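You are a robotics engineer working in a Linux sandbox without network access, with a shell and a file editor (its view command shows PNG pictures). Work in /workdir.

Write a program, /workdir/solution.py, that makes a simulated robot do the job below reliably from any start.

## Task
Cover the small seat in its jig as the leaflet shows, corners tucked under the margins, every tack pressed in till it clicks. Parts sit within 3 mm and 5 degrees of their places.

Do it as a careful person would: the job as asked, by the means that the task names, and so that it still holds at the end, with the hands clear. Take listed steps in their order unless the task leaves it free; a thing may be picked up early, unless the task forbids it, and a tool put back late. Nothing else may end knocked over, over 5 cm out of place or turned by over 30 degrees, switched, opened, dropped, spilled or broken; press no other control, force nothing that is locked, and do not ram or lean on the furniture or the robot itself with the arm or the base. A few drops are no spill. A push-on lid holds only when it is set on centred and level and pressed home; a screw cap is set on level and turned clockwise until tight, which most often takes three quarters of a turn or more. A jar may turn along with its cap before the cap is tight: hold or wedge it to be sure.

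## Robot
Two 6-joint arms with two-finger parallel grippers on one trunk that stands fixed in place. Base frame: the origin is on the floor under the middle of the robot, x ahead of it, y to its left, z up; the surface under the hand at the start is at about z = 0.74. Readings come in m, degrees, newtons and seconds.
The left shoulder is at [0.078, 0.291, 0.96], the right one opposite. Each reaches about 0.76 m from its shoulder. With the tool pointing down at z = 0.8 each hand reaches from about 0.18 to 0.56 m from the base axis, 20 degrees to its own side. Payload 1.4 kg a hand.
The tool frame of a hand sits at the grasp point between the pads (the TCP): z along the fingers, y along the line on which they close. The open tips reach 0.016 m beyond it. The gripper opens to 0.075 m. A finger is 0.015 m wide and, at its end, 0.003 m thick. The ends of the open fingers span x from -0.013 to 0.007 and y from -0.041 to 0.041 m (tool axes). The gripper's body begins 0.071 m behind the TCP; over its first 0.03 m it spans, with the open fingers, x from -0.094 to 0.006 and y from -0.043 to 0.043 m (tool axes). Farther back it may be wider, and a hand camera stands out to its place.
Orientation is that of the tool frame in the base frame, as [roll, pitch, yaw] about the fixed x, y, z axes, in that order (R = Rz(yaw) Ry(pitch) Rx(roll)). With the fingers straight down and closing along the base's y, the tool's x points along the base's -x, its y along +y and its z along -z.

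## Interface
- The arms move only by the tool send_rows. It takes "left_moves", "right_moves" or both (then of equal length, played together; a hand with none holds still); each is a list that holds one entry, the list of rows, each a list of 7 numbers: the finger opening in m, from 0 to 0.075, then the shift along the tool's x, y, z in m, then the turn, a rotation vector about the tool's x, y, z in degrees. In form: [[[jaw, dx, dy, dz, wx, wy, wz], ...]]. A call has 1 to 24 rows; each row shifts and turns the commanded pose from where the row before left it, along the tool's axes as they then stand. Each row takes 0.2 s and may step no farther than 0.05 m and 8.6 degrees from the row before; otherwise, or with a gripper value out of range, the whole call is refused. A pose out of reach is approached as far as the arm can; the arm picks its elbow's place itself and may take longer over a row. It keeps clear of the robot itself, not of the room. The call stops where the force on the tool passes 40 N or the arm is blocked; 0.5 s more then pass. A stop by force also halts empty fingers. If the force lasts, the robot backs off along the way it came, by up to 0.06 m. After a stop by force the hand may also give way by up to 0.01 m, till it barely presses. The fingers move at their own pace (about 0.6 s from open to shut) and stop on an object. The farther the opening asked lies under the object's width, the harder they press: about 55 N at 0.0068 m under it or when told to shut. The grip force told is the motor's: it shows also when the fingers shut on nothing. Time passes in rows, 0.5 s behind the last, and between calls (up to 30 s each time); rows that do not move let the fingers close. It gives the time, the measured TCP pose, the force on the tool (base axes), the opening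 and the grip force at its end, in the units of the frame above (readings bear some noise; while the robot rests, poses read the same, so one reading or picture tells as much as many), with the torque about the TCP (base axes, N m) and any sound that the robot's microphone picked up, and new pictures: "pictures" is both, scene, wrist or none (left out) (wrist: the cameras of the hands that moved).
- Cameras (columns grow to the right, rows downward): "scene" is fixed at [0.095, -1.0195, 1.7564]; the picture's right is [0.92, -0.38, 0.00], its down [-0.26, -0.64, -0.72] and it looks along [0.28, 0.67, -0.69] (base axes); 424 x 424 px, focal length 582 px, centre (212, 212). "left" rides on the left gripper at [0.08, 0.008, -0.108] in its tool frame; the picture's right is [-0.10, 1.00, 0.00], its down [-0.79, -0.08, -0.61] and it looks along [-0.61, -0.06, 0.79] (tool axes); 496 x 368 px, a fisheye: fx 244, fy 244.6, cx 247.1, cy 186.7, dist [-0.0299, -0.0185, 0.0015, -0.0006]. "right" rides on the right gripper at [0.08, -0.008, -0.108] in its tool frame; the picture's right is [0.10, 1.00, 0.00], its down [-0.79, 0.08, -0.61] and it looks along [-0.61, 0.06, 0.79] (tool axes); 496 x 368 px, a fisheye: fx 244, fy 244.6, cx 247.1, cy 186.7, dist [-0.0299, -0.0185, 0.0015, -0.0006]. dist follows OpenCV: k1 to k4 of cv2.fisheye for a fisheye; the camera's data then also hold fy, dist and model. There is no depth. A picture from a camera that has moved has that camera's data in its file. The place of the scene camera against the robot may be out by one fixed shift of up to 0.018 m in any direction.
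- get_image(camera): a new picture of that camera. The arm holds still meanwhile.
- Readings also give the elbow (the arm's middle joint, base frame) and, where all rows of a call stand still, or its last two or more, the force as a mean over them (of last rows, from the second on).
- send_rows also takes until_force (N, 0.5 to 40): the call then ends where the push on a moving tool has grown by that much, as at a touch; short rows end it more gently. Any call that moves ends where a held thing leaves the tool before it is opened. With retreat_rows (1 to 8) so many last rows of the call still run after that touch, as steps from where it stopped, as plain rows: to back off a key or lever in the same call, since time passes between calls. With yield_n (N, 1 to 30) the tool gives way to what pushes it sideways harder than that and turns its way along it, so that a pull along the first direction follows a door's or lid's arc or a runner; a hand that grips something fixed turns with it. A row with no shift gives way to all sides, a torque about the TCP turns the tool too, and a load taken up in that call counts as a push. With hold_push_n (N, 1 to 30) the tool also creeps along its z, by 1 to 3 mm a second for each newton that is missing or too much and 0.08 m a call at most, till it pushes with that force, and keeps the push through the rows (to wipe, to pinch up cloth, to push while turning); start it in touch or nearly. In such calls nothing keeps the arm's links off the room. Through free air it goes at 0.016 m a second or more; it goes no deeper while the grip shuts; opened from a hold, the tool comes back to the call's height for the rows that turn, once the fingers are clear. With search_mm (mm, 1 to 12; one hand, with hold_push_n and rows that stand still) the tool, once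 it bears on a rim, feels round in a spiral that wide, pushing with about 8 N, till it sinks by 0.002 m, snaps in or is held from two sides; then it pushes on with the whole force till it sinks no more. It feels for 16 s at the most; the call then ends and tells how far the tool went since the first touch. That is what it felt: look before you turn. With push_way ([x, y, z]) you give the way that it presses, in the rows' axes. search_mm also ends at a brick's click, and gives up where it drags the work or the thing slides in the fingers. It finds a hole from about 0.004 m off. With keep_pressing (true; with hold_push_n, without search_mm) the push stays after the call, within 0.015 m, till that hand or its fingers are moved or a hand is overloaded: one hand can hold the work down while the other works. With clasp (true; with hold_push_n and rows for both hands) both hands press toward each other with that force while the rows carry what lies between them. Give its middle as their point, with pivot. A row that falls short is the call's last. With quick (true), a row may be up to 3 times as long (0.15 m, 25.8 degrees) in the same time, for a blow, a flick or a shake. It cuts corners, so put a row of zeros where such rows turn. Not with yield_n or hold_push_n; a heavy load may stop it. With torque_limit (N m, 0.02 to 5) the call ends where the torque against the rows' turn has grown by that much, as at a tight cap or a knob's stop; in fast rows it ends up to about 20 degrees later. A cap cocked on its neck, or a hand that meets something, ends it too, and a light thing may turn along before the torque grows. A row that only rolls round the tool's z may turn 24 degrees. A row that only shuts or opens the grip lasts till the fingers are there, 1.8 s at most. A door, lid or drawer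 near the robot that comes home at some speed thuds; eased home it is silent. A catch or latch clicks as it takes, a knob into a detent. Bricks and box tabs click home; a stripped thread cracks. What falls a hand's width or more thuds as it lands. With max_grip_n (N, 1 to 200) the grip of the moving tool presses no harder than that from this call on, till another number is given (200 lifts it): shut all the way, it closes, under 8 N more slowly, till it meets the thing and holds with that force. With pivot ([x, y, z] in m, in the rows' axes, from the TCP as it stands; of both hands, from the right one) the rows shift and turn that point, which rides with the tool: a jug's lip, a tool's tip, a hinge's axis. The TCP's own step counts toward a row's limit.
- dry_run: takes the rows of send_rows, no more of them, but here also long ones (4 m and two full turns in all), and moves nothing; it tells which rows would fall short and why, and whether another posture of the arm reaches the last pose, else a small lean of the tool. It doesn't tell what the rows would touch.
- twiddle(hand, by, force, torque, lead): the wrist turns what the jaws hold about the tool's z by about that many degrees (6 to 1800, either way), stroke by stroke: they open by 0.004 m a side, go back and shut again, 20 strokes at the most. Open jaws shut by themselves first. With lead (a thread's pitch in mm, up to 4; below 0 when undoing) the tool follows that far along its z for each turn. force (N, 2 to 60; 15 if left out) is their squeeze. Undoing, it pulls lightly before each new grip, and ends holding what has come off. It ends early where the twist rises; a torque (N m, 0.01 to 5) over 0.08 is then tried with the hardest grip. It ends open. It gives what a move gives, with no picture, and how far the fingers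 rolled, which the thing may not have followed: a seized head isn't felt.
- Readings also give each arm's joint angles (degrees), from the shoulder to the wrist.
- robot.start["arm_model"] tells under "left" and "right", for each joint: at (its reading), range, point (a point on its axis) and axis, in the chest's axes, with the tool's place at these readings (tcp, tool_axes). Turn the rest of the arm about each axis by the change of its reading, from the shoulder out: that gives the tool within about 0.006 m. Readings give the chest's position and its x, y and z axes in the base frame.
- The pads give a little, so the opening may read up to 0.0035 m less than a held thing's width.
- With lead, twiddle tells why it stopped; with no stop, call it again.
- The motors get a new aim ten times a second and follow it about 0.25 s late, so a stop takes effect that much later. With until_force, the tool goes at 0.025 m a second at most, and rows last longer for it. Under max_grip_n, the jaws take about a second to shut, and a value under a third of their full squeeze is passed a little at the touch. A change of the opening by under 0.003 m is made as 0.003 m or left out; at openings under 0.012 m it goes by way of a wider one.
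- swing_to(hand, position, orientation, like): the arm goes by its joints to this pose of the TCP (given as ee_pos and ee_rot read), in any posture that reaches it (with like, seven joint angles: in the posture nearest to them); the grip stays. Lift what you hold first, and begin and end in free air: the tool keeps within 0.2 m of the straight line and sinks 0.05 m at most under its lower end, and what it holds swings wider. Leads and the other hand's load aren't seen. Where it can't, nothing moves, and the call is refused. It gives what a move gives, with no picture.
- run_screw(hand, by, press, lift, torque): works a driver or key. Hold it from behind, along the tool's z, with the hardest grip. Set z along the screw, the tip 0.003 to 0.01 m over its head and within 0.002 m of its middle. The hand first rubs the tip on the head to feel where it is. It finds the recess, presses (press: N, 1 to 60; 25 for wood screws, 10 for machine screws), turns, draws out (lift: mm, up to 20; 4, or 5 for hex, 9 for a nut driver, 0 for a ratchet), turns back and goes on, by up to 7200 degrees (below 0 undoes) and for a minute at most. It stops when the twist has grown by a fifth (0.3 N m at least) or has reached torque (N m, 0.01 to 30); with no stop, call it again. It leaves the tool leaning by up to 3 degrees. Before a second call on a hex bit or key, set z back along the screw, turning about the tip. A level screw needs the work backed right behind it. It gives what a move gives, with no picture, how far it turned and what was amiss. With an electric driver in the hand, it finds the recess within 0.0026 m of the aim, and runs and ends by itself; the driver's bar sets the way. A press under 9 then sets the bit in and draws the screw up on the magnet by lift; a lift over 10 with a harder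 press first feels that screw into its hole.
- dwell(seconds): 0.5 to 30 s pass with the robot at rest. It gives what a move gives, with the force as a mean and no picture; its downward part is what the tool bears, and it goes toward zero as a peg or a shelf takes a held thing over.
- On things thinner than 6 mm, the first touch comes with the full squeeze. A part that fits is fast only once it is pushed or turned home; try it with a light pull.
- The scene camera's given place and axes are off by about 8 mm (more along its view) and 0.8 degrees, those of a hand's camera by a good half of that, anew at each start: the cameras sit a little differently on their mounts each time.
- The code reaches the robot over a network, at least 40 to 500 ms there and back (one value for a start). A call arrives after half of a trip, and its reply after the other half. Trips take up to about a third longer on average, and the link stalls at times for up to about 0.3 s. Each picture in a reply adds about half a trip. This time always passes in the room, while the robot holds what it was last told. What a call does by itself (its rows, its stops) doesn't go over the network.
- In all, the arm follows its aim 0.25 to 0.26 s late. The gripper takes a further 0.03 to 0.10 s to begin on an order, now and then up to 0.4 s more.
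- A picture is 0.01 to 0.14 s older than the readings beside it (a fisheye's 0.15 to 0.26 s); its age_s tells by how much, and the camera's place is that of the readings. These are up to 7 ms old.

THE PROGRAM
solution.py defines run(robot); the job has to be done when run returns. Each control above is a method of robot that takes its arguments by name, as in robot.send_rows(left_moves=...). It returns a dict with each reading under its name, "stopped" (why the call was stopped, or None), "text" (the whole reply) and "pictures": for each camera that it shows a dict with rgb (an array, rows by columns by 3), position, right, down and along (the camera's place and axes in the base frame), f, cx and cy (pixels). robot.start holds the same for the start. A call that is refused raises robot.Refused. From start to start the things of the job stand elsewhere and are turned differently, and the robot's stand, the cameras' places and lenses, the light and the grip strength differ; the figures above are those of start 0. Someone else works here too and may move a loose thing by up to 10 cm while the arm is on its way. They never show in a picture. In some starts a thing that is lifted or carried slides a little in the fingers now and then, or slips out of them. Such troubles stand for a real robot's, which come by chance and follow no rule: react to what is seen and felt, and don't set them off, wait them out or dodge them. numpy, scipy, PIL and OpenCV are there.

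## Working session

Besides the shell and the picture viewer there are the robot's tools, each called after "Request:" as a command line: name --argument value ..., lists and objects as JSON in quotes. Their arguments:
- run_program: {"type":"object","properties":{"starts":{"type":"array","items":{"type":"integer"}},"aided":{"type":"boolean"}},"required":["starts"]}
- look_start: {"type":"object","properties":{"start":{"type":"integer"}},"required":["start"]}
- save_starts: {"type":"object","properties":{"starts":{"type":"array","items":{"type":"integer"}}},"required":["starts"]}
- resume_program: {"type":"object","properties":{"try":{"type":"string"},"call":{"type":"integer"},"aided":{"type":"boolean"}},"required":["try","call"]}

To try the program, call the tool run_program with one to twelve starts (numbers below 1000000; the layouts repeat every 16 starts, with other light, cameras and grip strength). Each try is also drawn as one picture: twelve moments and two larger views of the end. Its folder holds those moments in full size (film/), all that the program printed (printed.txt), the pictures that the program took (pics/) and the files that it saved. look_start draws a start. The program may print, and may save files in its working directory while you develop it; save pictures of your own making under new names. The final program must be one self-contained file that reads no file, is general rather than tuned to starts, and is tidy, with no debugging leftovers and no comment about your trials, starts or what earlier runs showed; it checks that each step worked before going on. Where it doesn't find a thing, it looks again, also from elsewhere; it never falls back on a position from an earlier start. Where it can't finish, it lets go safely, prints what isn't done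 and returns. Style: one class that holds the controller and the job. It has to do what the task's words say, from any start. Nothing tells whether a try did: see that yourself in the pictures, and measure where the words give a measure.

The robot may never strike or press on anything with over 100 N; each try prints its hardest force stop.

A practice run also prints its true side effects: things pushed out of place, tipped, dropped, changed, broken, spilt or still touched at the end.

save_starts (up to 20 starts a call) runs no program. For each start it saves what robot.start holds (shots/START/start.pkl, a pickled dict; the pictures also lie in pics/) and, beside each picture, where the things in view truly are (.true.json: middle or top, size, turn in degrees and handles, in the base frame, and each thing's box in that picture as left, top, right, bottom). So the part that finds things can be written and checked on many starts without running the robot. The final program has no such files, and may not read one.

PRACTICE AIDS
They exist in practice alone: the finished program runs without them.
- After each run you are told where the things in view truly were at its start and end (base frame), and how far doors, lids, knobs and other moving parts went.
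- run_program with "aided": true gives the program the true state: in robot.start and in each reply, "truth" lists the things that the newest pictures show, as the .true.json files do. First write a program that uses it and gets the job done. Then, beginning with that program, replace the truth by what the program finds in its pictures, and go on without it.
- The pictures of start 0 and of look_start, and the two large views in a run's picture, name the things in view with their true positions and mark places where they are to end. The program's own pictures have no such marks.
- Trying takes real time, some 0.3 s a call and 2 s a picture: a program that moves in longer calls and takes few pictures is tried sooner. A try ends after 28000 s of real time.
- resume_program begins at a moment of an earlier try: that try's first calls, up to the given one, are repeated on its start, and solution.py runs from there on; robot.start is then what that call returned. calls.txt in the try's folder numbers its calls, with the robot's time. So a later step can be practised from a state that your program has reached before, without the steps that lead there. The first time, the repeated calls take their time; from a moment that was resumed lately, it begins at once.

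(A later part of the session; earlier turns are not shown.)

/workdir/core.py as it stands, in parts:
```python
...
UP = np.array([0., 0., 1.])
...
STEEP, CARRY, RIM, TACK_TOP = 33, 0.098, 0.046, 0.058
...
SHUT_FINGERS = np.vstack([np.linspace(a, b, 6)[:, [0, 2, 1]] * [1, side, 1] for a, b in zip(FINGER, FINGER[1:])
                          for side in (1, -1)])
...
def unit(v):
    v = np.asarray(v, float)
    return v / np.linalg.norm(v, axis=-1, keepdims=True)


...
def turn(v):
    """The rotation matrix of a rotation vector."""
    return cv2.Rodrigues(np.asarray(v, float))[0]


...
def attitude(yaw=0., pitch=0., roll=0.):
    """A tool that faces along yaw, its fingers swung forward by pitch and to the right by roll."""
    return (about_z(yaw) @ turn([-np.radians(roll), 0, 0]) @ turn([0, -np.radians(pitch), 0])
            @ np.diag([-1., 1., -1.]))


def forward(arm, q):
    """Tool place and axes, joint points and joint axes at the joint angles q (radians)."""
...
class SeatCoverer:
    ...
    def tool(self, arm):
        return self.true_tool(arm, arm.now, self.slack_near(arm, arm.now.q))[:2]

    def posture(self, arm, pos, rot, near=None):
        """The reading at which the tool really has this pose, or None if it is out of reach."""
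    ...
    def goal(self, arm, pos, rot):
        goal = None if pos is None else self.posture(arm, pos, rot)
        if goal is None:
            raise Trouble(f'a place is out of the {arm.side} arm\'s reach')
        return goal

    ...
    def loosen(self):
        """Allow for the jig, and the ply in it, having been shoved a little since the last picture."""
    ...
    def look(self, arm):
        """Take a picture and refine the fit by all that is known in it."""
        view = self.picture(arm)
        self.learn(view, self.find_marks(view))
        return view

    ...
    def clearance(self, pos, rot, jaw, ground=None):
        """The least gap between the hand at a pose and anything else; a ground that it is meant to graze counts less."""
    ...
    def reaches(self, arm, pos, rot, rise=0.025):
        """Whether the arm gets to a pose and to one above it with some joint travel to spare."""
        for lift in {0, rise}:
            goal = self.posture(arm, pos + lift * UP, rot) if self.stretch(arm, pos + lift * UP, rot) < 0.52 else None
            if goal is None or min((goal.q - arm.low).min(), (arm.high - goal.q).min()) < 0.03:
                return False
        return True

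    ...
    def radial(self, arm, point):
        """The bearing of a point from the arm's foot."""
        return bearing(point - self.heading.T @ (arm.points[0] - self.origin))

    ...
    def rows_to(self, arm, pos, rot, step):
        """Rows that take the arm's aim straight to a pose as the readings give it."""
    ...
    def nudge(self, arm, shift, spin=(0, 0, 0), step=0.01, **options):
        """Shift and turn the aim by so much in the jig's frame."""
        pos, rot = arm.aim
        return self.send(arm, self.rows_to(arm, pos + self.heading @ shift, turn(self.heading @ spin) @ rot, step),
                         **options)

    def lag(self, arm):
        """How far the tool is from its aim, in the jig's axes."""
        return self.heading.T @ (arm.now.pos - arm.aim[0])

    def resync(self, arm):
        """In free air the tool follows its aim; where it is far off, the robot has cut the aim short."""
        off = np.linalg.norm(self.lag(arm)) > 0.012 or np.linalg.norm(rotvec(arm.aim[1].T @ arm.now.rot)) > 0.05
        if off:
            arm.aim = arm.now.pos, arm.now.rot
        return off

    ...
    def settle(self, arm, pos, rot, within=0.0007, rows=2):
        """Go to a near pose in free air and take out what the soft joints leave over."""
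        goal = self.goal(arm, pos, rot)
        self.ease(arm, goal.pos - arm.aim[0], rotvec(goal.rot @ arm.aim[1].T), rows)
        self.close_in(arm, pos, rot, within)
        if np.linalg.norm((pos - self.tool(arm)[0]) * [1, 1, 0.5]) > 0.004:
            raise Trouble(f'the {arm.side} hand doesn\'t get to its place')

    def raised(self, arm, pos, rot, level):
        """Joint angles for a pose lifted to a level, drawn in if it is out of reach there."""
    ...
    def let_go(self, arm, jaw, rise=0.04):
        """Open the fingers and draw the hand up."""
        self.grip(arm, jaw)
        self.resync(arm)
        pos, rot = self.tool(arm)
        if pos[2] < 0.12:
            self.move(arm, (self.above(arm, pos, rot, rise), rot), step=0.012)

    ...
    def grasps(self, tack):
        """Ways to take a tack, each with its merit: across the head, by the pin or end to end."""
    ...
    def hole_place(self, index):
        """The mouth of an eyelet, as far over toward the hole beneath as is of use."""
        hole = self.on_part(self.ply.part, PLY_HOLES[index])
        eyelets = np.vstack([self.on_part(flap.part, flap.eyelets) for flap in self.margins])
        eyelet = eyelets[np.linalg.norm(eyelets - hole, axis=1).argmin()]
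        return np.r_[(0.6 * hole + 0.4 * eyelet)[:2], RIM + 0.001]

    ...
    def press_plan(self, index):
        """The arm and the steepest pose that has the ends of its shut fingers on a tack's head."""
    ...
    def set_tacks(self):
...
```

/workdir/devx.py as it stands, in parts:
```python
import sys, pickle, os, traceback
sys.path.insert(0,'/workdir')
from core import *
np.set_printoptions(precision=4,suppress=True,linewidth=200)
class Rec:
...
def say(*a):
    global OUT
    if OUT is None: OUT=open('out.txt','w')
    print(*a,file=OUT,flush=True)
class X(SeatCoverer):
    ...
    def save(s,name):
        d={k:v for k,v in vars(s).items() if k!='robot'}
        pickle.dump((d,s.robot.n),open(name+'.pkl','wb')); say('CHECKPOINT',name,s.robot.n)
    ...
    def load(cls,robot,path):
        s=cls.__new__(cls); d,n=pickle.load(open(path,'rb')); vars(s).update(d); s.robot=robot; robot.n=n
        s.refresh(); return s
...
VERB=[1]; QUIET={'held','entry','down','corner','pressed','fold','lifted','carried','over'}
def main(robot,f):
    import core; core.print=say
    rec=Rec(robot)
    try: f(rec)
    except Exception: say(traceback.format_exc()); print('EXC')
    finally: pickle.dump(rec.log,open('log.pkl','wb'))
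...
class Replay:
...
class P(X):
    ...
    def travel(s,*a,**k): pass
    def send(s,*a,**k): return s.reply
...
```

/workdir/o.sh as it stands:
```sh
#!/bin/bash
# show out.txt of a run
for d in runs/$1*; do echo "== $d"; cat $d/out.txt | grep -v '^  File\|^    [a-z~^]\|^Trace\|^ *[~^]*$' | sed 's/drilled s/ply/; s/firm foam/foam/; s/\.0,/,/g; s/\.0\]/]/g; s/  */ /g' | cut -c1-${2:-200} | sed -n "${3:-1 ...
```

```bash
cd /workdir && for d in runs/038*; do cp core.py $d/core.py; done && python - <<'E'
d=open('devx.py').read()
d=d.replace("""    import core; core.print=say
    rec=Rec(robot)""","""    import core,shutil; core.print=say; shutil.copy(core.__file__,'core.py')
    rec=Rec(robot)""")
d=d.replace("sys.path.insert(0,'/workdir')\nfrom core import *","sys.path.insert(0,os.environ.get('CORE','/workdir'))\nfrom core import *")
open('devx.py','w').write(d)
E
cat > mk.py <<'E'
"mk.py RUN CALL...: replay a run with its own core and save the states after these calls"
import os,sys
run=sys.argv[1]; os.environ['CORE']=f'/workdir/runs/{run}'
from devx import *
import devx,core
core.print=lambda *a:None; devx.say=lambda *a:None; VERB[0]=0
r=Replay(run); want=[int(a) for a in sys.argv[2:]]
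class Done(BaseException): pass
class Y(X):
    def take(s,reply):
        X.take(s,reply)
        if r.n in want:
            s.save(f'/workdir/runs/{run}/c{r.n}'); print('saved',r.n,reply['time_s'],'aim off',np.round(s.lag(s.active)*1000) if s.active else '')
        if r.n>=max(want): raise Done
base=f'/workdir/runs/{run}/base.txt'
try:
    if os.path.exists(base):
        s=Y.load(r,open(base).read().strip()); s.set_tacks()
    else: Y(r).run()
except Done: pass
E
python mk.py 038_start1 216 & python mk.py 038_start0 418; wait; for i in 1 3 4 5 6 7; do echo start $i; grep -B2 -m2 "no clear way" runs/038_start$i/out.txt | cut -c1-140 | tail -3; done; cat runs/038_start2/out.txt | cut -c1-200
```

```text
saved 216 574.1 aim off [-1. -1. -4.]
saved 418 986.7 aim off [-2. -0. -6.]
start 1
#559 r inspect 1.07 65 | mid [-136  -46    8] 90 err [ 0.7  0.9 -0. ] 91 | t 1356 p [-113  -56   92] w 0.0602
#559 r shift head 65 30 3.4 t 1356 p [-113  -56   92] w 0.0602
the right hand has no clear way; going on
start 3
#488 r inspect 1.13 99 | mid [-141    0    8] 90 err [-1.7  1.  -0. ] 91 | t 1176 p [-151   19   62] w 0.0601
#488 r shift head 99 0 3.4 t 1176 p [-151   19   62] w 0.0601
the right hand has no clear way; going on
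start 4
#515 r standing 1 0.88 t 1300 p [74 -1 98] w 0.0
#518 r inspect 1.27 124 | mid [-139 -139    8] 90 err [-0.8  1.  -0. ] 91 | t 1309 p [-129 -174   60] w 0.0598
the right hand has no clear way; going on
start 5
#167 l inspect 1.15 -96 | mid [-139   31    8] 90 err [ 0.7 -1.8 -0. ] 91 | t 426 p [-117   35   87] w 0.0595
#167 l shift head -96 0 3.0 t 426 p [-117   35   87] w 0.0595
the left hand has no clear way; going on
start 6
      truth [('firm foam', [-2.0, 2.0, 19.0], -90.0, 0), ('drilled s', [-2.0, 2.0, 38.0], -90.0, 0)] {}
the right hand has no clear way; trying again
the right hand has no clear way; trying again
start 7
      truth [('firm foam', [-1.0, 2.0, 19.0], -90.0, 0), ('drilled s', [-2.0, 2.0, 38.0], -90.0, 0)] {'front margin': -36.6}
the right hand has no clear way; trying again
the right hand has no clear way; trying again
Not done: a place is out of the right arm's reach.
a place is out of the right arm's reach
['empty', 'empty', 'empty', 'empty', 'empty', 'empty', 'empty', 'empty', 'empty', 'empty'] cpu 2 t 52.6
CHECKPOINT end 27
```

```bash
cd /workdir && grep -h "push ply\|pop" runs/035_start0/out.txt | cut -c1-150 | head -8; cat > solution.py <<'E'
import sys; sys.path.insert(0,'/workdir')
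from devx import *
K=np.array([80,80,80,10,10,10.])
def job(r):
    s=X.load(r,'/workdir/runs/038_start1/c216.pkl'); VERB[0]=0; I=0
    A=s.active
    def bend(top):
        q=A.now.q; p0,_,points,axes=forward(A,q); lever=p0+s.heading@(top-s.tool(A)[0])-points
        return q,np.cross(axes,lever)@(-UP)/K
    arm,pos,rot=s.press_plan(I)
    out=unit(rot[:,2]*[1,1,0])
    def jab(gap,off,slant,d,spin):
        s.travel(A,pos+0.025*UP,rot,jaw=0.); s.look(A)
        top=s.press_plan(I)[1]
        s.settle(A,top+gap*UP+(off+slant*gap)*out,rot,within=0.0012); start,axes=A.aim; p0=s.tool(A)[0]
        s.send(A,s.rows_to(A,start-(d+gap)*(UP+slant*s.heading@out),turn(np.radians(spin)*np.cross(UP,s.heading@out))@axes,0.15),quick=True)
        p,R=s.tool(A); tip=lambda p,R:(lambda P:P[P[:,2].argmin()])(p+SHUT_FINGERS@R.T)
        t=tip(p,R)-s.hole_place(I)
        say('jab',gap,off,slant,d,spin,'tip out',round(1000*t@out,1),'side',round(1000*t@np.cross(UP,out),1),'z',round(1000*t[2]+47,1),'F',s.reply['right_contact_force'],s.holes[I],'STOP'*bool(s.reply['stopped']))
        if s.reply['stopped']: s.let_go(A,0.,0.02)
        else: s.send(A,s.rows_to(A,start+0.01*UP,axes,0.04))
        s.loosen()
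        return s.holes[I]=='home'
    def unsnap():
        top=np.array([0.045,-0.058,0.043]); R=attitude(s.radial(A,top),33); P=SHUT_FINGERS@R.T; p=top-P[P[:,2].argmin()]
        s.travel(A,p+0.035*UP,R,jaw=0.); s.settle(A,p+0.002*UP,R,rows=3); s.nudge(A,-0.004*UP)
        q,b=bend(top)
        for F in (8,14,20,26,32,38):
            s.send(A,s.rows_to(A,*forward(A,q+F*b)[:2],0.02),rest=2); say('   push',F,np.round(s.tool(A)[0]-p,4)*1000,s.reply['right_contact_force'])
            if s.reply['stopped'] or s.holes[I]!='home': break
        if not s.reply['stopped']: s.send(A,s.rows_to(A,*forward(A,q)[:2],0.02))
        s.resync(A); s.nudge(A,0.04*UP)
        return s.holes[I]!='home'
    QUIET.add('press')
    for v in ((0,0,0.06,0),(-0.005,0,0.06,0),(-0.003,0.3,0.06,0),(-0.005,0,0.1,0),(-0.002,0,0.06,8),(-0.002,0.3,0.09,8)):
        for gap in (0.005,0.009,0.014,0.02):
            if jab(gap,*v): break
        if s.holes[I]=='home' and not unsnap(): break
def run(robot): main(robot,job)
E
```

```text
#208 push ply 8 t 477.5 p [-44.7 -58.8  58.7] lag [ 9.   4.1 19.9] F [0. 0. 6.] w 0.0
#210 push ply 14 t 479.1 p [-45.  -59.2  57.5] lag [16.2  7.6 34.9] F [ 0.  1. 11.] w 0.0
#212 push ply 20 t 480.8 p [-45.1 -59.1  56.4] lag [24.1 11.7 49.5] F [ 1. -0. 17.] w 0.0
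#214 push ply 26 t 482.1 p [-44.  -58.9  57.8] lag [0. 0. 0.] F [3. 2. 3.] w 0.0038 heard: pop stops so far: 1, the hardest at 40 N stopped in row 3 (
```

Request:
resume_program --try "038_start1" --call 216 --aided true

```text
start 1: the program ran to its end; ended at 638 s after 35 calls; force stops 0; side effects: none; picture: runs/039_start1/film.png
truly, at the start (base frame, m): firm foam slab middle [0.585, 0.275, 0.775], turned -90.0 degrees; drilled seat ply middle [0.585, -0.335, 0.765], turned -90.0 degrees; press tack middle [0.398, 0.15, 0.76], turned 53.0 degrees; press tack middle [0.336, 0.083, 0.748], turned -107.0 degrees; press tack middle [0.372, 0.002, 0.76], turned 58.0 degrees; press tack middle [0.365, 0.331, 0.76], turned 5.0 degrees; press tack middle [0.419, 0.411, 0.76], turned -2.0 degrees; press tack middle [0.423, -0.077, 0.76], turned -34.0 degrees; press tack middle [0.341, -0.42, 0.748], turned 100.0 degrees; press tack middle [0.377, -0.367, 0.76], turned 12.0 degrees; press tack middle [0.428, -0.175, 0.76], turned -54.0 degrees; press tack middle [0.452, -0.334, 0.76], turned -99.0 degrees; front left linen corner middle [0.468, 0.087, 0.811], turned to -35.1 degrees (shut -60.0, open 93.0); front linen margin middle [0.454, -0.03, 0.812], turned to -35.1 degrees (shut -60.0, open 93.0); left linen margin middle [0.56, 0.101, 0.812], turned to -35.1 degrees (shut -60.0, open 93.0); front right linen corner middle [0.468, -0.147, 0.811], turned to -35.1 degrees (shut -60.0, open 93.0)
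truly, at the end (base frame, m): firm foam slab middle [0.56, -0.03, 0.771], turned -90.0 degrees; drilled seat ply middle [0.559, -0.032, 0.79], turned -91.0 degrees; press tack middle [0.398, 0.15, 0.76], turned 53.0 degrees; press tack middle [0.336, 0.083, 0.748], turned -107.0 degrees; press tack middle [0.588, -0.133, 0.798], turned -155.0 degrees; press tack middle [0.365, 0.331, 0.76], turned 5.0 degrees; press tack middle [0.419, 0.411, 0.76], turned 5.0 degrees; press tack middle [0.423, -0.077, 0.76], turned -35.0 degrees; press tack middle [0.341, -0.42, 0.748], turned 100.0 degrees; press tack middle [0.377, -0.367, 0.76], turned 11.0 degrees; press tack middle [0.634, -0.092, 0.798], turned -148.0 degrees; press tack middle [0.452, -0.334, 0.76], turned -99.0 degrees; back right linen corner middle [0.631, -0.129, 0.796], turned to 90.7 degrees (shut -60.0, open 93.0); right linen margin middle [0.559, -0.135, 0.798], turned to 91.2 degrees (shut -60.0, open 93.0); back linen margin middle [0.638, -0.031, 0.798], turned to 91.2 degrees (shut -60.0, open 93.0); sewn linen cover middle [0.559, -0.031, 0.774], turned -90.0 degrees
truly, parts that move: front left linen corner turns from -60 (shut) to 93 (open) degrees: -35.1 at the start, -35.9 to 90.7 on the way, 90.5 at the end; front linen margin turns from -60 (shut) to 93 (open) degrees: -35.1 at the start, -39.5 to 91.2 on the way, 90.7 at the end; left linen margin turns from -60 (shut) to 93 (open) degrees: -35.1 at the start, -36 to 91.2 on the way, 91.2 at the end; front right linen corner turns from -60 (shut) to 93 (open) degrees: -35.1 at the start, -35.4 to 91.5 on the way, 90.7 at the end; right linen margin turns from -60 (shut) to 93 (open) degrees: -35.1 at the start, -35.9 to 93 on the way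, 91.2 at the end; back right linen corner turns from -60 (shut) to 93 (open) degrees: -35.1 at the start, -35.7 to 92.3 on the way, 90.7 at the end; back left linen corner turns from -60 (shut) to 93 (open) degrees: -35.1 at the start, -37.3 to 90.7 on the way, 90.7 at the end; back linen margin turns from -60 (shut) to 93 (open) degrees: -35.1 at the start, -36.4 to 93 on the way, 91.2 at the end
```

```bash
cd /workdir && ./o.sh 039 140
```

```text
== runs/039_start1
#216 r press 0 right 38 0 t 574 p [ 66 -63 84] w 0.0259
jab 0.005 0 0 0.06 0 tip out 15.8 side -2.0 z 46.1 F [-8.2, -2.8, 12] standing 
jab 0.009 0 0 0.06 0 tip out 17.1 side 1.5 z 45.6 F [-4.7, -2.1, 14.1] standing 
jab 0.014 0 0 0.06 0 tip out 16.5 side 1.8 z 45.9 F [-7.1, -2, 13.7] standing 
 !242 snap None []
jab 0.02 0 0 0.06 0 tip out 16.4 side 1.1 z 46.4 F [-10.8, -2.6, 11.9] home 
 push 8 [-1. -0.4 -0.5] [1.9, 0.7, 8.2]
 push 14 [-3. -1.5 -2.8] [-1.5, -1.2, 12.6]
 !250 None stopped in row 5 (right hand): the arm was blocked (hand on something outside); the commanded pose i ['stops so far: 1']
 push 20 [3.3 1. 2.3] [0.4, 0.5, -0.8]
```

```bash
cd /workdir && python - <<'E'
s=open('solution.py').read()
i=s.index("    def unsnap():"); k=s.index("def run(robot)")
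s=s[:i]+'''    def unsnap():
        top=np.array([0.048,-0.058,0.043]); R=attitude(s.radial(A,top),33); P=SHUT_FINGERS@R.T; p=top-P[P[:,2].argmin()]
        for gap in (0.012,0.02,0.03):
            s.travel(A,p+0.035*UP,R,jaw=0.); s.settle(A,p+gap*UP+0.003*out,R,rows=3); start,axes=A.aim
            s.send(A,s.rows_to(A,start-0.12*(UP+0.5*s.heading@out),axes,0.15),quick=True)
            if s.reply['stopped']: s.let_go(A,0.,0.02)
            else: s.send(A,s.rows_to(A,start+0.01*UP,axes,0.04))
            s.loosen()
            if s.holes[I]!='home': return True
    QUIET.add('press')
    for v in ((0,0.2,0.06,0),(0,0.4,0.06,0),(0,0.6,0.06,0),(0,0.8,0.06,0),(0,0.2,0.06,6),(0,0.4,0.06,6),(0,0,0.06,10)):
        jab(0.001,*v)
        if s.holes[I]=='home' and not unsnap(): return
    for v in ((0,0.4,0.06,0),(-0.004,0.4,0.06,0),(-0.002,0.6,0.06,0),(-0.002,0.4,0.09,0),(-0.002,0.3,0.06,6),(-0.006,0,0.06,0)):
        for gap in (0.005,0.009,0.014,0.02):
            if jab(gap,*v): break
        if s.holes[I]=='home' and not unsnap(): break
'''+s[k:]
open('solution.py','w').write(s)
E
```

```text
(no output)
```

Request:
resume_program --try "038_start1" --call 216

```text
start 1: the program ran to its end; ended at 746 s after 103 calls; force stops 3, the hardest at 40 N; side effects: none; picture: runs/040_start1/film.png
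truly, at the start (base frame, m): firm foam slab middle [0.585, 0.275, 0.775], turned -90.0 degrees; drilled seat ply middle [0.585, -0.335, 0.765], turned -90.0 degrees; press tack middle [0.398, 0.15, 0.76], turned 53.0 degrees; press tack middle [0.336, 0.083, 0.748], turned -107.0 degrees; press tack middle [0.372, 0.002, 0.76], turned 58.0 degrees; press tack middle [0.365, 0.331, 0.76], turned 5.0 degrees; press tack middle [0.419, 0.411, 0.76], turned -2.0 degrees; press tack middle [0.423, -0.077, 0.76], turned -34.0 degrees; press tack middle [0.341, -0.42, 0.748], turned 100.0 degrees; press tack middle [0.377, -0.367, 0.76], turned 12.0 degrees; press tack middle [0.428, -0.175, 0.76], turned -54.0 degrees; press tack middle [0.452, -0.334, 0.76], turned -99.0 degrees; front left linen corner middle [0.468, 0.087, 0.811], turned to -35.1 degrees (shut -60.0, open 93.0); front linen margin middle [0.454, -0.03, 0.812], turned to -35.1 degrees (shut -60.0, open 93.0); left linen margin middle [0.56, 0.101, 0.812], turned to -35.1 degrees (shut -60.0, open 93.0); front right linen corner middle [0.468, -0.147, 0.811], turned to -35.1 degrees (shut -60.0, open 93.0)
truly, at the end (base frame, m): firm foam slab middle [0.559, -0.03, 0.771], turned -90.0 degrees; drilled seat ply middle [0.559, -0.032, 0.79], turned -91.0 degrees; press tack middle [0.398, 0.15, 0.76], turned 53.0 degrees; press tack middle [0.336, 0.083, 0.748], turned -107.0 degrees; press tack middle [0.588, -0.133, 0.798], turned -155.0 degrees; press tack middle [0.365, 0.331, 0.76], turned 5.0 degrees; press tack middle [0.419, 0.411, 0.76], turned 5.0 degrees; press tack middle [0.423, -0.077, 0.76], turned -34.0 degrees; press tack middle [0.634, -0.092, 0.798], turned -130.0 degrees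; back right linen corner middle [0.631, -0.129, 0.796], turned to 90.7 degrees (shut -60.0, open 93.0); right linen margin middle [0.559, -0.135, 0.798], turned to 91.2 degrees (shut -60.0, open 93.0); back linen margin middle [0.639, -0.032, 0.798], turned to 91.2 degrees (shut -60.0, open 93.0); sewn linen cover middle [0.559, -0.031, 0.774], turned -90.0 degrees; front right linen corner middle [0.486, -0.127, 0.796], turned to 90.7 degrees (shut -60.0, open 93.0); covering jig middle [0.53, -0.03, 0.753], turned -90.0 degrees; front linen margin middle [0.48, -0.03, 0.798], turned to 90.9 degrees (shut -60.0, open 93.0)
truly, parts that move: front left linen corner turns from -60 (shut) to 93 (open) degrees: -35.1 at the start, -35.1 to 90.6 on the way, 90.6 at the end; front linen margin turns from -60 (shut) to 93 (open) degrees: -35.1 at the start, -35.1 to 91.8 on the way, 90.9 at the end; left linen margin turns from -60 (shut) to 93 (open) degrees: -35.1 at the start, -35.1 to 90.9 on the way, 90.9 at the end; front right linen corner turns from -60 (shut) to 93 (open) degrees: -35.1 at the start, -35.1 to 90.7 on the way, 90.7 at the end; back linen margin turns from -60 (shut) to 93 (open) degrees: 91.1 at the start, 91.1 to 93 on the way, 91.2 at the end; right linen margin turns from -60 (shut) to 93 (open) degrees: 91 at the start, 91 to 93 on the way, 91.2 at the end; back left linen corner turns from -60 (shut) to 93 (open) degrees: 90.7 at the start, 90.7 to 92.9 on the way, 90.7 at the end; back right linen corner turns from -60 (shut) to 93 (open) degrees: 90.6 at the start, 90.6 to 92.4 on the way, 90.7 at the end
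```

```bash
cd /workdir && ./o.sh 040 140
```

```text
== runs/040_start1
#216 r press 0 right 38 0 t 574 p [ 66 -63 84] w 0.0259
jab 0.001 0 0.2 0.06 0 tip out 14.7 side 2.2 z 46.1 F [-0.2, -0.1, 11.1] standing 
jab 0.001 0 0.4 0.06 0 tip out 11.4 side -2.6 z 47.3 F [0.9, 0.1, 6.9] standing 
jab 0.001 0 0.6 0.06 0 tip out 4.4 side -2.8 z 54.4 F [2.8, 0.8, 4.1] standing 
jab 0.001 0 0.8 0.06 0 tip out -7.2 side -3.4 z 56.7 F [2.7, 1.1, 5.2] standing 
jab 0.001 0 0.2 0.06 6 tip out 12.1 side -4.0 z 45.6 F [-8.7, -3.2, 9.3] standing 
jab 0.001 0 0.4 0.06 6 tip out 11.5 side 4.2 z 46.6 F [1, 1.4, 7.5] standing 
jab 0.001 0 0 0.06 10 tip out 2.7 side -2.7 z 30.4 F [-1.6, -0.2, 6.1] standing 
jab 0.005 0 0.4 0.06 0 tip out 13.1 side 2.1 z 45.8 F [-0.4, 0.1, 8.8] standing 
jab 0.009 0 0.4 0.06 0 tip out 12.9 side 1.8 z 46.4 F [1.1, 0.3, 6.7] standing 
jab 0.014 0 0.4 0.06 0 tip out 13.2 side -3.4 z 46.4 F [3.6, 1.7, 5.7] standing 
jab 0.02 0 0.4 0.06 0 tip out 13.6 side 1.5 z 46.5 F [1.3, 0.7, 8.9] standing 
jab 0.005 -0.004 0.4 0.06 0 tip out 10.2 side -2.4 z 49.0 F [1.7, 0.1, 5.7] standing 
jab 0.009 -0.004 0.4 0.06 0 tip out 9.2 side -3.6 z 50.3 F [3, 0.8, 5.9] standing 
 !298 snap None []
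jab 0.014 -0.004 0.4 0.06 0 tip out 8.0 side 3.4 z 50.9 F [-3, -0.7, 9.3] home 
 !303 None stopped in row 1 (right hand): the force on the tool passed its limit at 40 N (the readings are from ['stops so far: 1, the harde
 !310 None stopped in row 1 (right hand): the force on the tool passed its limit at 40 N (the readings are from ['stops so far: 2, the harde
 !317 None stopped in row 1 (right hand): the force on the tool passed its limit at 40 N (the readings are from ['stops so far: 3, the harde
```

```bash
cd /workdir && python - <<'E'
s=open('solution.py').read()
i=s.index("    def unsnap():"); k=s.index("def run(robot)")
s=s[:i]+'''    def unsnap():
        top=np.array([0.043,-0.058,0.043]); R=attitude(s.radial(A,top),28); P=SHUT_FINGERS@R.T; p=top-P[P[:,2].argmin()]
        s.travel(A,p+0.035*UP,R,jaw=0.); s.settle(A,p+0.002*UP,R,rows=3); s.nudge(A,-0.004*UP)
        q,b=bend(top)
        s.send(A,s.rows_to(A,*forward(A,q+12*b)[:2],0.02),rest=1)
        for F in (18,24,30,30):
            s.send(A,[],rest=12,hold_push_n=F,push_way=[float(v) for v in A.aim[1].T@unit(-UP-0.5*s.heading@out)]); say('   push',F,np.round(s.tool(A)[0]-p,4)*1000,s.reply['right_contact_force'],s.reply['text'][-200:].split('\\n')[-1])
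            if s.reply['stopped'] or s.holes[I]!='home': break
        s.send(A,s.rows_to(A,*forward(A,q)[:2],0.02)) if not s.reply['stopped'] else 0
        s.nudge(A,0.02*UP); A.aim=A.now.pos,A.now.rot
        return s.holes[I]!='home'
    QUIET.add('press')
    for v in ((-0.008,0.2,0.06,0),(-0.008,0.,0.06,0),(-0.011,0.2,0.06,0),(-0.006,0.4,0.06,0),(-0.006,0.2,0.06,5),(-0.004,0.6,0.07,0)):
        for gap in (0.005,0.009,0.014,0.02):
            if jab(gap,*v): break
        if s.holes[I]=='home' and not unsnap(): break
'''+s[k:]
open('solution.py','w').write(s)
E
```

```text
(no output)
```

Request:
resume_program --try "038_start1" --call 216

```text
start 1: the program ran to its end; ended at 631 s after 27 calls; force stops 0; side effects: none; picture: runs/041_start1/film.png
truly, at the start (base frame, m): firm foam slab middle [0.585, 0.275, 0.775], turned -90.0 degrees; drilled seat ply middle [0.585, -0.335, 0.765], turned -90.0 degrees; press tack middle [0.398, 0.15, 0.76], turned 53.0 degrees; press tack middle [0.336, 0.083, 0.748], turned -107.0 degrees; press tack middle [0.372, 0.002, 0.76], turned 58.0 degrees; press tack middle [0.365, 0.331, 0.76], turned 5.0 degrees; press tack middle [0.419, 0.411, 0.76], turned -2.0 degrees; press tack middle [0.423, -0.077, 0.76], turned -34.0 degrees; press tack middle [0.341, -0.42, 0.748], turned 100.0 degrees; press tack middle [0.377, -0.367, 0.76], turned 12.0 degrees; press tack middle [0.428, -0.175, 0.76], turned -54.0 degrees; press tack middle [0.452, -0.334, 0.76], turned -99.0 degrees; front left linen corner middle [0.468, 0.087, 0.811], turned to -35.1 degrees (shut -60.0, open 93.0); front linen margin middle [0.454, -0.03, 0.812], turned to -35.1 degrees (shut -60.0, open 93.0); left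 linen margin middle [0.56, 0.101, 0.812], turned to -35.1 degrees (shut -60.0, open 93.0); front right linen corner middle [0.468, -0.147, 0.811], turned to -35.1 degrees (shut -60.0, open 93.0)
truly, at the end (base frame, m): firm foam slab middle [0.562, -0.028, 0.771], turned -90.0 degrees; drilled seat ply middle [0.562, -0.029, 0.79], turned -90.0 degrees; press tack middle [0.398, 0.15, 0.76], turned 53.0 degrees; press tack middle [0.336, 0.083, 0.748], turned -107.0 degrees; press tack middle [0.593, -0.13, 0.798], turned -154.0 degrees; press tack middle [0.365, 0.331, 0.76], turned 5.0 degrees; press tack middle [0.419, 0.411, 0.76], turned 5.0 degrees; press tack middle [0.423, -0.077, 0.76], turned -34.0 degrees; press tack middle [0.638, -0.088, 0.798], turned -169.0 degrees; back right linen corner middle [0.634, -0.126, 0.796], turned to 90.9 degrees (shut -60.0, open 93.0); right linen margin middle [0.562, -0.133, 0.798], turned to 91.4 degrees (shut -60.0, open 93.0); back linen margin middle [0.64, -0.028, 0.798], turned to 91.4 degrees (shut -60.0, open 93.0); sewn linen cover middle [0.561, -0.029, 0.774], turned -90.0 degrees; front right linen corner middle [0.489, -0.127, 0.796], turned to 90.9 degrees (shut -60.0, open 93.0); covering jig middle [0.53, -0.03, 0.753], turned -90.0 degrees; front linen margin middle [0.482, -0.03, 0.798], turned to 91.1 degrees (shut -60.0, open 93.0)
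truly, parts that move: front left linen corner turns from -60 (shut) to 93 (open) degrees: -35.1 at the start, -35.1 to 90.6 on the way, 90.6 at the end; front linen margin turns from -60 (shut) to 93 (open) degrees: -35.1 at the start, -35.1 to 91.1 on the way, 91.1 at the end; left linen margin turns from -60 (shut) to 93 (open) degrees: -35.1 at the start, -35.1 to 90.9 on the way, 90.9 at the end; front right linen corner turns from -60 (shut) to 93 (open) degrees: -35.1 at the start, -35.1 to 90.9 on the way, 90.9 at the end; back linen margin turns from -60 (shut) to 93 (open) degrees: 91.1 at the start, 91.1 to 93 on the way, 91.4 at the end; right linen margin turns from -60 (shut) to 93 (open) degrees: 91 at the start, 91 to 93 on the way, 91.4 at the end; back left linen corner turns from -60 (shut) to 93 (open) degrees: 90.7 at the start, 90.6 to 92.6 on the way, 90.9 at the end; back right linen corner turns from -60 (shut) to 93 (open) degrees: 90.6 at the start, 90.6 to 92.5 on the way, 90.9 at the end
```

```bash
cd /workdir && ./o.sh 041 140
```

```text
== runs/041_start1
#216 r press 0 right 38 0 t 574 p [ 66 -63 84] w 0.0259
jab 0.005 -0.008 0.2 0.06 0 tip out -5.7 side -2.2 z 54.0 F [-10.2, -3.2, 15.7] standing 
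 !231 snap None []
jab 0.009 -0.008 0.2 0.06 0 tip out -7.7 side 2.3 z 55.0 F [-6.6, -2.1, 14.4] home 
 push 18 [-2.5 -1.6 -2.6] [-2.5, -0.8, 17.1] chest axes: [[1, 0, 0.0004], [0, 1, 0], [-0.0004, 0, 1]]
 push 24 [-3.2 -1.9 -4.7] [-6.8, -2.1, 23.8] chest axes: [[1, 0, 0.0007], [0, 1, 0], [-0.0007, 0, 1]]
 !242 None stopped in row 8 (right hand): the arm was blocked (hand on something outside); the commanded pose i ['stops so far: 1']
 push 30 [ 0.6 -0.9 0.2] [0.6, 1.2, 3] stopped in row 8 (right hand): the arm was blocked (hand on something outside); the commanded pose is
```

```bash
cd /workdir && cat > solution.py <<'E'
import sys; sys.path.insert(0,'/workdir')
from devx import *
def job(r):
    s=X.load(r,'/workdir/runs/038_start1/c216.pkl'); VERB[0]=0
    A=s.active
    def jab(I,pitch,gap,off,slant,d=0.06):
        rot=attitude(s.radial(A,s.hole_place(I)),pitch); out=unit(rot[:,2]*[1,1,0]); P=SHUT_FINGERS@rot.T
        top=lambda:np.r_[s.hole_place(I)[:2],TACK_TOP]-P[P[:,2]<P[:,2].min()+0.0003].mean(0)
        s.travel(A,top()+0.025*UP,rot,jaw=0.); s.look(A)
        s.settle(A,top()+gap*UP+off*out,rot,within=0.0012); start,axes=A.aim
        s.send(A,s.rows_to(A,start-(d+gap)*(UP+slant*s.heading@out),axes,0.15),quick=True)
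        p,R=s.tool(A); t=(lambda P:P[P[:,2].argmin()])(p+SHUT_FINGERS@R.T)-s.hole_place(I)
        res='%5.1f/%2.0f%s'%(1000*t@out,1000*t[2]+47,'!'*bool(s.reply['stopped']))
        if s.reply['stopped']: s.let_go(A,0.,0.02)
        else: s.send(A,s.rows_to(A,start+0.01*UP,axes,0.04))
        s.loosen()
        return res
    for I,pitch in ((0,38),(0,45),(7,28),(7,35)):
        for slant in (0.2,0.35):
            for gap in (0.009,0.018):
                try: say(I,pitch,'slant',slant,'gap',gap,[jab(I,pitch,gap,off,slant) for off in (-0.012,-0.009,-0.006,-0.003,0)])
                except Trouble as t: say(t)
def run(robot): main(robot,job)
E
```

```text
(no output)
```

Request:
resume_program --try "038_start1" --call 216

```text
start 1: the program ran to its end; ended at 1360 s after 482 calls; force stops 28, the hardest at 40 N; side effects: none; picture: runs/042_start1/film.png
truly, at the start (base frame, m): firm foam slab middle [0.585, 0.275, 0.775], turned -90.0 degrees; drilled seat ply middle [0.585, -0.335, 0.765], turned -90.0 degrees; press tack middle [0.398, 0.15, 0.76], turned 53.0 degrees; press tack middle [0.336, 0.083, 0.748], turned -107.0 degrees; press tack middle [0.372, 0.002, 0.76], turned 58.0 degrees; press tack middle [0.365, 0.331, 0.76], turned 5.0 degrees; press tack middle [0.419, 0.411, 0.76], turned -2.0 degrees; press tack middle [0.423, -0.077, 0.76], turned -34.0 degrees; press tack middle [0.341, -0.42, 0.748], turned 100.0 degrees; press tack middle [0.377, -0.367, 0.76], turned 12.0 degrees; press tack middle [0.428, -0.175, 0.76], turned -54.0 degrees; press tack middle [0.452, -0.334, 0.76], turned -99.0 degrees; front left linen corner middle [0.468, 0.087, 0.811], turned to -35.1 degrees (shut -60.0, open 93.0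); front linen margin middle [0.454, -0.03, 0.812], turned to -35.1 degrees (shut -60.0, open 93.0); left linen margin middle [0.56, 0.101, 0.812], turned to -35.1 degrees (shut -60.0, open 93.0); front right linen corner middle [0.468, -0.147, 0.811], turned to -35.1 degrees (shut -60.0, open 93.0)
truly, at the end (base frame, m): firm foam slab middle [0.563, -0.028, 0.771], turned -90.0 degrees; drilled seat ply middle [0.563, -0.029, 0.79], turned -90.0 degrees; press tack middle [0.398, 0.151, 0.76], turned 53.0 degrees; press tack middle [0.336, 0.083, 0.748], turned -107.0 degrees; press tack middle [0.593, -0.13, 0.798], turned -154.0 degrees; press tack middle [0.366, 0.331, 0.76], turned 5.0 degrees; press tack middle [0.419, 0.411, 0.76], turned 5.0 degrees; press tack middle [0.424, -0.077, 0.76], turned -34.0 degrees; press tack middle [0.639, -0.089, 0.798], turned -170.0 degrees; right linen margin middle [0.562, -0.133, 0.798], turned to 91.1 degrees (shut -60.0, open 93.0); back right linen corner middle [0.634, -0.126, 0.796], turned to 90.6 degrees (shut -60.0, open 93.0); front right linen corner middle [0.49, -0.126, 0.796], turned to 90.6 degrees (shut -60.0, open 93.0); back linen margin middle [0.641, -0.029, 0.798], turned to 90.1 degrees (shut -60.0, open 93.0); sewn linen cover middle [0.562, -0.029, 0.774], turned -90.0 degrees; covering jig middle [0.531, -0.03, 0.753], turned -90.0 degrees; front linen margin middle [0.483, -0.029, 0.798], turned to 88.6 degrees (shut -60.0, open 93.0)
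truly, parts that move: front left linen corner turns from -60 (shut) to 93 (open) degrees: -35.1 at the start, -35.1 to 90.6 on the way, 90.6 at the end; front linen margin turns from -60 (shut) to 93 (open) degrees: -35.1 at the start, -35.1 to 91.1 on the way, 88.6 at the end; left linen margin turns from -60 (shut) to 93 (open) degrees: -35.1 at the start, -35.1 to 90.9 on the way, 90.9 at the end; front right linen corner turns from -60 (shut) to 93 (open) degrees: -35.1 at the start, -35.1 to 90.9 on the way, 90.6 at the end; back linen margin turns from -60 (shut) to 93 (open) degrees: 91.1 at the start, 89.7 to 93 on the way, 90.1 at the end; right linen margin turns from -60 (shut) to 93 (open) degrees: 91 at the start, 91 to 93 on the way, 91.1 at the end; back left linen corner turns from -60 (shut) to 93 (open) degrees: 90.7 at the start, 90.1 to 92.5 on the way, 90.7 at the end; back right linen corner turns from -60 (shut) to 93 (open) degrees: 90.6 at the start, 90.5 to 92.3 on the way, 90.6 at the end
```

```bash
cd /workdir && ./o.sh 042 140
```

```text
== runs/042_start1
 !220 snap stopped in row 1 (right hand): the force on the tool passed its limit at 40 N (the readings are from ['stops so far: 1, the harde
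0 38 slant 0.2 gap 0.009 ['-12.8/54!', ' -6.9/55', ' -6.5/55', ' 14.0/47', ' 16.6/47']
 !251 None stopped in row 1 (right hand): the force on the tool passed its limit at 40 N (the readings are from ['stops so far: 2, the harde
 !262 None stopped in row 1 (right hand): the force on the tool passed its limit at 40 N (the readings are from ['stops so far: 3, the harde
 !270 None stopped in row 1 (right hand): the force on the tool passed its limit at 40 N (the readings are from ['stops so far: 4, the harde
 !279 None stopped in row 1 (right hand): the force on the tool passed its limit at 40 N (the readings are from ['stops so far: 5, the harde
0 38 slant 0.2 gap 0.018 ['-12.2/56!', ' -5.6/54', ' -6.5/59!', ' -4.7/59!', ' 2.2/63!']
 !304 None stopped in row 1 (right hand): the force on the tool passed its limit at 40 N (the readings are from ['stops so far: 6, the harde
0 38 slant 0.35 gap 0.009 ['-12.8/51', '-11.5/52', ' -6.4/56', ' -3.4/61!', ' 4.4/56']
 !316 None stopped in row 1 (right hand): the force on the tool passed its limit at 40 N (the readings are from ['stops so far: 7, the harde
 !323 None stopped in row 1 (right hand): the force on the tool passed its limit at 40 N (the readings are from ['stops so far: 8, the harde
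 !331 None stopped in row 1 (right hand): the force on the tool passed its limit at 40 N (the readings are from ['stops so far: 9, the harde
0 38 slant 0.35 gap 0.018 ['-10.1/70!', '-11.5/57!', ' -7.0/61!', ' 2.5/56', ' 10.4/52']
 !353 None stopped in row 1 (right hand): the force on the tool passed its limit at 40 N (the readings are from ['stops so far: 10, the hard
 !360 None stopped in row 1 (right hand): the force on the tool passed its limit at 40 N (the readings are from ['stops so far: 11, the hard
 !366 None stopped in row 1 (right hand): the force on the tool passed its limit at 40 N (the readings are from ['stops so far: 12, the hard
0 45 slant 0.2 gap 0.009 [' -8.2/54!', '-10.2/56!', ' -2.5/59!', ' 13.7/49', ' 15.7/47']
 !397 None stopped in row 1 (right hand): the force on the tool passed its limit at 40 N (the readings are from ['stops so far: 13, the hard
 !404 None stopped in row 1 (right hand): the force on the tool passed its limit at 40 N (the readings are from ['stops so far: 14, the hard
0 45 slant 0.2 gap 0.018 [' -6.7/53', ' -9.3/52', ' -4.2/59!', ' -0.6/59!', ' 16.1/47']
0 45 slant 0.35 gap 0.009 [' -9.9/49', '-11.3/51', ' -6.6/55', ' 10.0/51', ' 10.7/49']
the right arm was stopped on its way
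 !471 None stopped in row 1 (right hand): the force on the tool passed its limit at 40 N (the readings are from ['stops so far: 15, the hard
7 28 slant 0.2 gap 0.009 ['-13.9/50', ' -9.8/53', ' -7.9/59!', ' -4.2/56', ' -3.4/56']
7 28 slant 0.2 gap 0.018 ['-16.4/49', '-12.3/52', ' -7.2/55', ' -4.0/55', ' -0.5/56']
 !526 None stopped in row 1 (right hand): the force on the tool passed its limit at 40 N (the readings are from ['stops so far: 16, the hard
7 28 slant 0.35 gap 0.009 ['-15.0/50', '-13.8/52', ' -9.3/58!', ' -6.3/56', ' -2.7/56']
 !543 None stopped in row 1 (right hand): the force on the tool passed its limit at 40 N (the readings are from ['stops so far: 17, the hard
 !553 None stopped in row 1 (right hand): the force on the tool passed its limit at 40 N (the readings are from ['stops so far: 18, the hard
 !561 None stopped in row 1 (right hand): the force on the tool passed its limit at 40 N (the readings are from ['stops so far: 19, the hard
7 28 slant 0.35 gap 0.018 ['-15.9/55!', '-14.1/57!', ' -9.4/59!', ' -6.6/55', ' -6.1/56']
 !580 None stopped in row 1 (right hand): the force on the tool passed its limit at 40 N (the readings are from ['stops so far: 20, the hard
7 35 slant 0.2 gap 0.009 ['-12.5/55!', ' -9.3/53', ' -7.0/54', ' 0.2/56', ' 11.4/49']
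 !611 None stopped in row 1 (right hand): the force on the tool passed its limit at 40 N (the readings are from ['stops so far: 21, the hard
 !617 None stopped in row 1 (right hand): the force on the tool passed its limit at 40 N (the readings are from ['stops so far: 22, the hard
 !628 None stopped in row 1 (right hand): the force on the tool passed its limit at 40 N (the readings are from ['stops so far: 23, the hard
 !635 None stopped in row 1 (right hand): the force on the tool passed its limit at 40 N (the readings are from ['stops so far: 24, the hard
7 35 slant 0.2 gap 0.018 ['-11.9/57!', ' -9.3/58!', ' -4.6/54', ' -2.7/59!', ' -0.9/59!']
7 35 slant 0.35 gap 0.009 ['-14.4/48', '-11.3/52', ' -8.7/54', ' -2.6/55', ' 0.7/56']
 !670 None stopped in row 1 (right hand): the force on the tool passed its limit at 40 N (the readings are from ['stops so far: 25, the hard
 !677 None stopped in row 1 (right hand): the force on the tool passed its limit at 40 N (the readings are from ['stops so far: 26, the hard
 !689 None stopped in row 1 (right hand): the force on the tool passed its limit at 40 N (the readings are from ['stops so far: 27, the hard
 !696 None stopped in row 1 (right hand): the force on the tool passed its limit at 40 N (the readings are from ['stops so far: 28, the hard
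7 35 slant 0.35 gap 0.018 ['-16.7/51!', '-11.8/58!', ' -9.9/53', ' -3.6/60!', ' -1.9/62!']
```

```bash
cd /workdir && cat > dbg.py <<'E'
"dbg.py RUN FUNC: replay a run with its own core; save the state and the arguments where FUNC raises Trouble (first of each place)"
import os,sys
run=sys.argv[1]; os.environ['CORE']=f'/workdir/runs/{run}'
from devx import *
import devx,core
core.print=lambda *a:None; devx.say=lambda *a:None; VERB[0]=0
r=Replay(run); seen=set()
class Y(X): pass
def hook(name):
    f=getattr(X,name)
    def g(s,*a,**k):
        n=r.n
        try: return f(s,*a,**k)
        except Trouble as t:
            key=(name,str(t),)+tuple(tuple(np.round((x if isinstance(x,np.ndarray) else x.head).ravel()[:3]/0.03)) for x in a[:2] if isinstance(x,np.ndarray) or hasattr(x,'head'))
            if key not in seen and r.n==n:
                seen.add(key); s.args=a; s.save(f'/workdir/runs/{run}/{name}{r.n}'); del s.args; print(run,name,r.n,t)
            raise
    setattr(Y,name,g)
for name in sys.argv[2:]: hook(name)
try: Y(r).run()
except StopIteration: print('log ended')
E
(for i in 1 2 3 6; do python dbg.py 038_start$i travel shift_tack; done) & (for i in 0 4 5 7; do python dbg.py 038_start$i travel shift_tack; done); wait
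```

```text
038_start1 travel 183 the right hand has no clear way
038_start1 shift_tack 183 the right hand has no clear way
038_start2 travel 26 a place is out of the right arm's reach
038_start0 shift_tack 337 neither hand can get at a tack
038_start3 travel 157 the right hand has no clear way
038_start3 shift_tack 157 the right hand has no clear way
038_start3 shift_tack 254 neither hand can get at a tack
038_start3 shift_tack 475 neither hand can get at a tack
038_start6 travel 124 the right hand has no clear way
038_start4 travel 223 the right hand has no clear way
038_start4 shift_tack 229 neither hand can get at a tack
038_start4 shift_tack 524 neither hand can get at a tack
038_start4 shift_tack 605 neither hand can get at a tack
038_start5 travel 167 the left hand has no clear way
038_start5 shift_tack 167 the left hand has no clear way
038_start5 shift_tack 298 neither hand can get at a tack
038_start5 shift_tack 437 neither hand can get at a tack
038_start5 shift_tack 650 neither hand can get at a tack
038_start7 travel 122 the right hand has no clear way
```

```bash
cd /workdir && cat > t35.py <<'E'
from devx import *
import glob
for f in sorted(glob.glob('runs/038_start*/travel*.pkl')):
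    s=X.load(Bag(truth=None),f); arm,pos,rot=s.args[:3]
    here,axes=s.tool(arm); goal=s.posture(arm,pos,rot)
    print(f[5:],'here',np.round(here*1000),'goal',np.round(pos*1000),'q',np.degrees(arm.now.q).round(),None if goal is None else np.degrees(goal.q).round(), 'gaps',round(s.clearance(here,axes,arm.width)*1000,1),round(s.clearance(pos,rot,0.027)*1000,1))
    if goal is not None: print('    ',[(l,s.raised(arm,here,axes,l) is not None,s.raised(arm,pos,rot,l) is not None) for l in (0.06,0.09,0.125,0.16,0.21)])
    else: print(s.origin,s.heading, s.fit[arm.params][:17])
print(np.degrees(arm.low).round(),np.degrees(arm.high).round())
for f in sorted(glob.glob('runs/038_start*/shift*.pkl')):
    s=X.load(Bag(truth=None),f); t=s.args[0]
    G=list(s.grasps(t)); print(f[5:],np.round(t.head*1000),t.axis.round(2),t.ground,s.origin,len(G),{a.side[0]:sorted(set(g.pitch for g in G if s.reaches(a,g.pos,g.rot))) for a in s.arms.values()},''.join(h[0] for h in s.holes))
E
python t35.py
```

```text
038_start1/travel183.pkl here [-160.  -35.   60.] goal [-144.  -57.   43.] q [ 42.  43.  86.  53.  94. -78.] [ 27.  32. 111.  14.  71. -34.] gaps 16.3 8.2
     [(0.06, True, True), (0.09, True, True), (0.125, True, True), (0.16, True, True), (0.21, True, True)]
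038_start2/travel26.pkl here [-30. -40. 143.] goal [-233. -470.  248.] q [28. 28. 96. 22. 92.  5.] None gaps 68.4 152.5
[ 0.4962 -0.0417  0.752 ] [[ 0.9988  0.0492  0.    ]
 [-0.0492  0.9988  0.    ]
 [ 0.      0.      1.    ]] [-0.0476 -0.0042 -0.0014 -0.0674 -0.0023 -0.0388 -0.0085  0.0038  0.0093 -0.0006 -0.0007 -0.0027 -0.0432  0.0102  0.0012  0.0003 -0.0138]
038_start3/travel157.pkl here [-156.   11.   61.] goal [-137.   -7.   44.] q [ 42.  27. 112.  40.  94. -74.] [ 41.  39. 101.  46. 103. -56.] gaps 12.1 6.7
     [(0.06, True, True), (0.09, True, True), (0.125, True, True), (0.16, True, True), (0.21, True, True)]
038_start4/travel223.pkl here [-127. -171.   60.] goal [-131. -151.   43.] q [-19.  28. 111.  44.  85.  78.] [-20.  57.  78.  75.  70.  35.] gaps 28.9 6.8
     [(0.06, True, True), (0.09, True, True), (0.125, True, True), (0.16, True, False), (0.21, True, False)]
038_start5/travel167.pkl here [-117.   35.   87.] goal [-138.   40.   44.] q [34. 55. 58. 72. 85. 52.] [ 46.  51.  75.  56.  89. -49.] gaps 24.7 7.3
     [(0.06, True, True), (0.09, True, True), (0.125, True, True), (0.16, True, True), (0.21, False, True)]
038_start6/travel124.pkl here [-63. -77. 126.] goal [142. -30. 106.] q [31. 33. 85. 56. 92.  2.] [ 22.  62.  41.  47.  71. -32.] gaps 34.8 10.8
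     [(0.06, True, True), (0.09, True, True), (0.125, True, True), (0.16, True, True), (0.21, True, True)]
038_start7/travel122.pkl here [-65. -82. 127.] goal [142. -29. 106.] q [22. 28. 93. 53. 89.  2.] [ 15.  62.  40.  54.  62. -49.] gaps 34.7 13.4
     [(0.06, True, True), (0.09, True, True), (0.125, True, True), (0.16, True, True), (0.21, True, True)]
[-146.  -86.   21.  -86.    4. -116.] [171. 116. 173.  86. 176. 116.]
038_start0/shift_tack337.pkl [-224.   58.   -8.] [0. 0. 1.] -0.012 [ 0.5041 -0.0783  0.753 ] 22 {'l': [0, 15, 47], 'r': [0, 15, 47]} hheeeeeheh
038_start1/shift_tack183.pkl [-141.  -51.    8.] [0.42 0.91 0.  ] 0.0 [ 0.5609 -0.0231  0.7521] 93 {'l': [15, 30, 40, 47], 'r': [-30, -15, 15, 30, 40, 47]} eeeeeeehee
038_start3/shift_tack157.pkl [-137.   -7.    8.] [-0.17  0.98  0.  ] 0.0 [ 0.5008 -0.1309  0.7523] 108 {'l': [-30, -15, 0, 15, 30, 40, 47], 'r': [-15, 0, 15, 30, 40, 47]} eeeeeeeeee
038_start3/shift_tack254.pkl [-230. -274.   -8.] [0. 0. 1.] -0.012 [ 0.5008 -0.1309  0.7523] 175 {'l': [], 'r': [-30, -15, 0, 15, 30, 40, 47]} heeeeeehee
038_start3/shift_tack475.pkl [-154.  460.   -8.] [0. 0. 1.] -0.012 [ 0.5008 -0.1309  0.7523] 270 {'l': [-30, -15, 0, 15, 30, 40, 47], 'r': []} hhhheehheh
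038_start4/shift_tack229.pkl [-224. -314.   -8.] [0. 0. 1.] -0.012 [ 0.5145 -0.1691  0.7525] 30 {'l': [], 'r': [0, 47]} eeeeeeehee
038_start4/shift_tack524.pkl [-224. -315.   -8.] [0. 0. 1.] -0.012 [ 0.5145 -0.1691  0.7525] 30 {'l': [], 'r': [0, 47]} hhheehhhhh
038_start4/shift_tack605.pkl [-180.   49.    4.] [0. 0. 1.] 0.0 [ 0.5145 -0.1691  0.7525] 262 {'l': [-30, -15, 0, 15, 30, 40, 47], 'r': [-30, -15, 0, 15, 30, 40, 47]} hhheehhhhh
038_start5/shift_tack167.pkl [-139.   38.    8.] [-0.1 -1.   0. ] 0.0 [ 0.5138 -0.0337  0.7519] 121 {'l': [-15, 0, 15, 30, 40, 47], 'r': [0, 15, 30, 40, 47]} eeeeeeeeee
038_start5/shift_tack298.pkl [-189.  246.    4.] [0. 0. 1.] 0.0 [ 0.5138 -0.0337  0.7519] 282 {'l': [-30, -15, 0, 15, 30, 40, 47], 'r': [-30, 30, 40, 47]} eeheeeheee
038_start5/shift_tack437.pkl [-220. -164.   -8.] [0. 0. 1.] -0.012 [ 0.5138 -0.0337  0.7519] 10 {'l': [-15, 0], 'r': []} ehheeehhhe
038_start5/shift_tack650.pkl [-219. -165.   -8.] [0. 0. 1.] -0.012 [ 0.5138 -0.0337  0.7519] 10 {'l': [-15], 'r': []} hhheehhhhh
```

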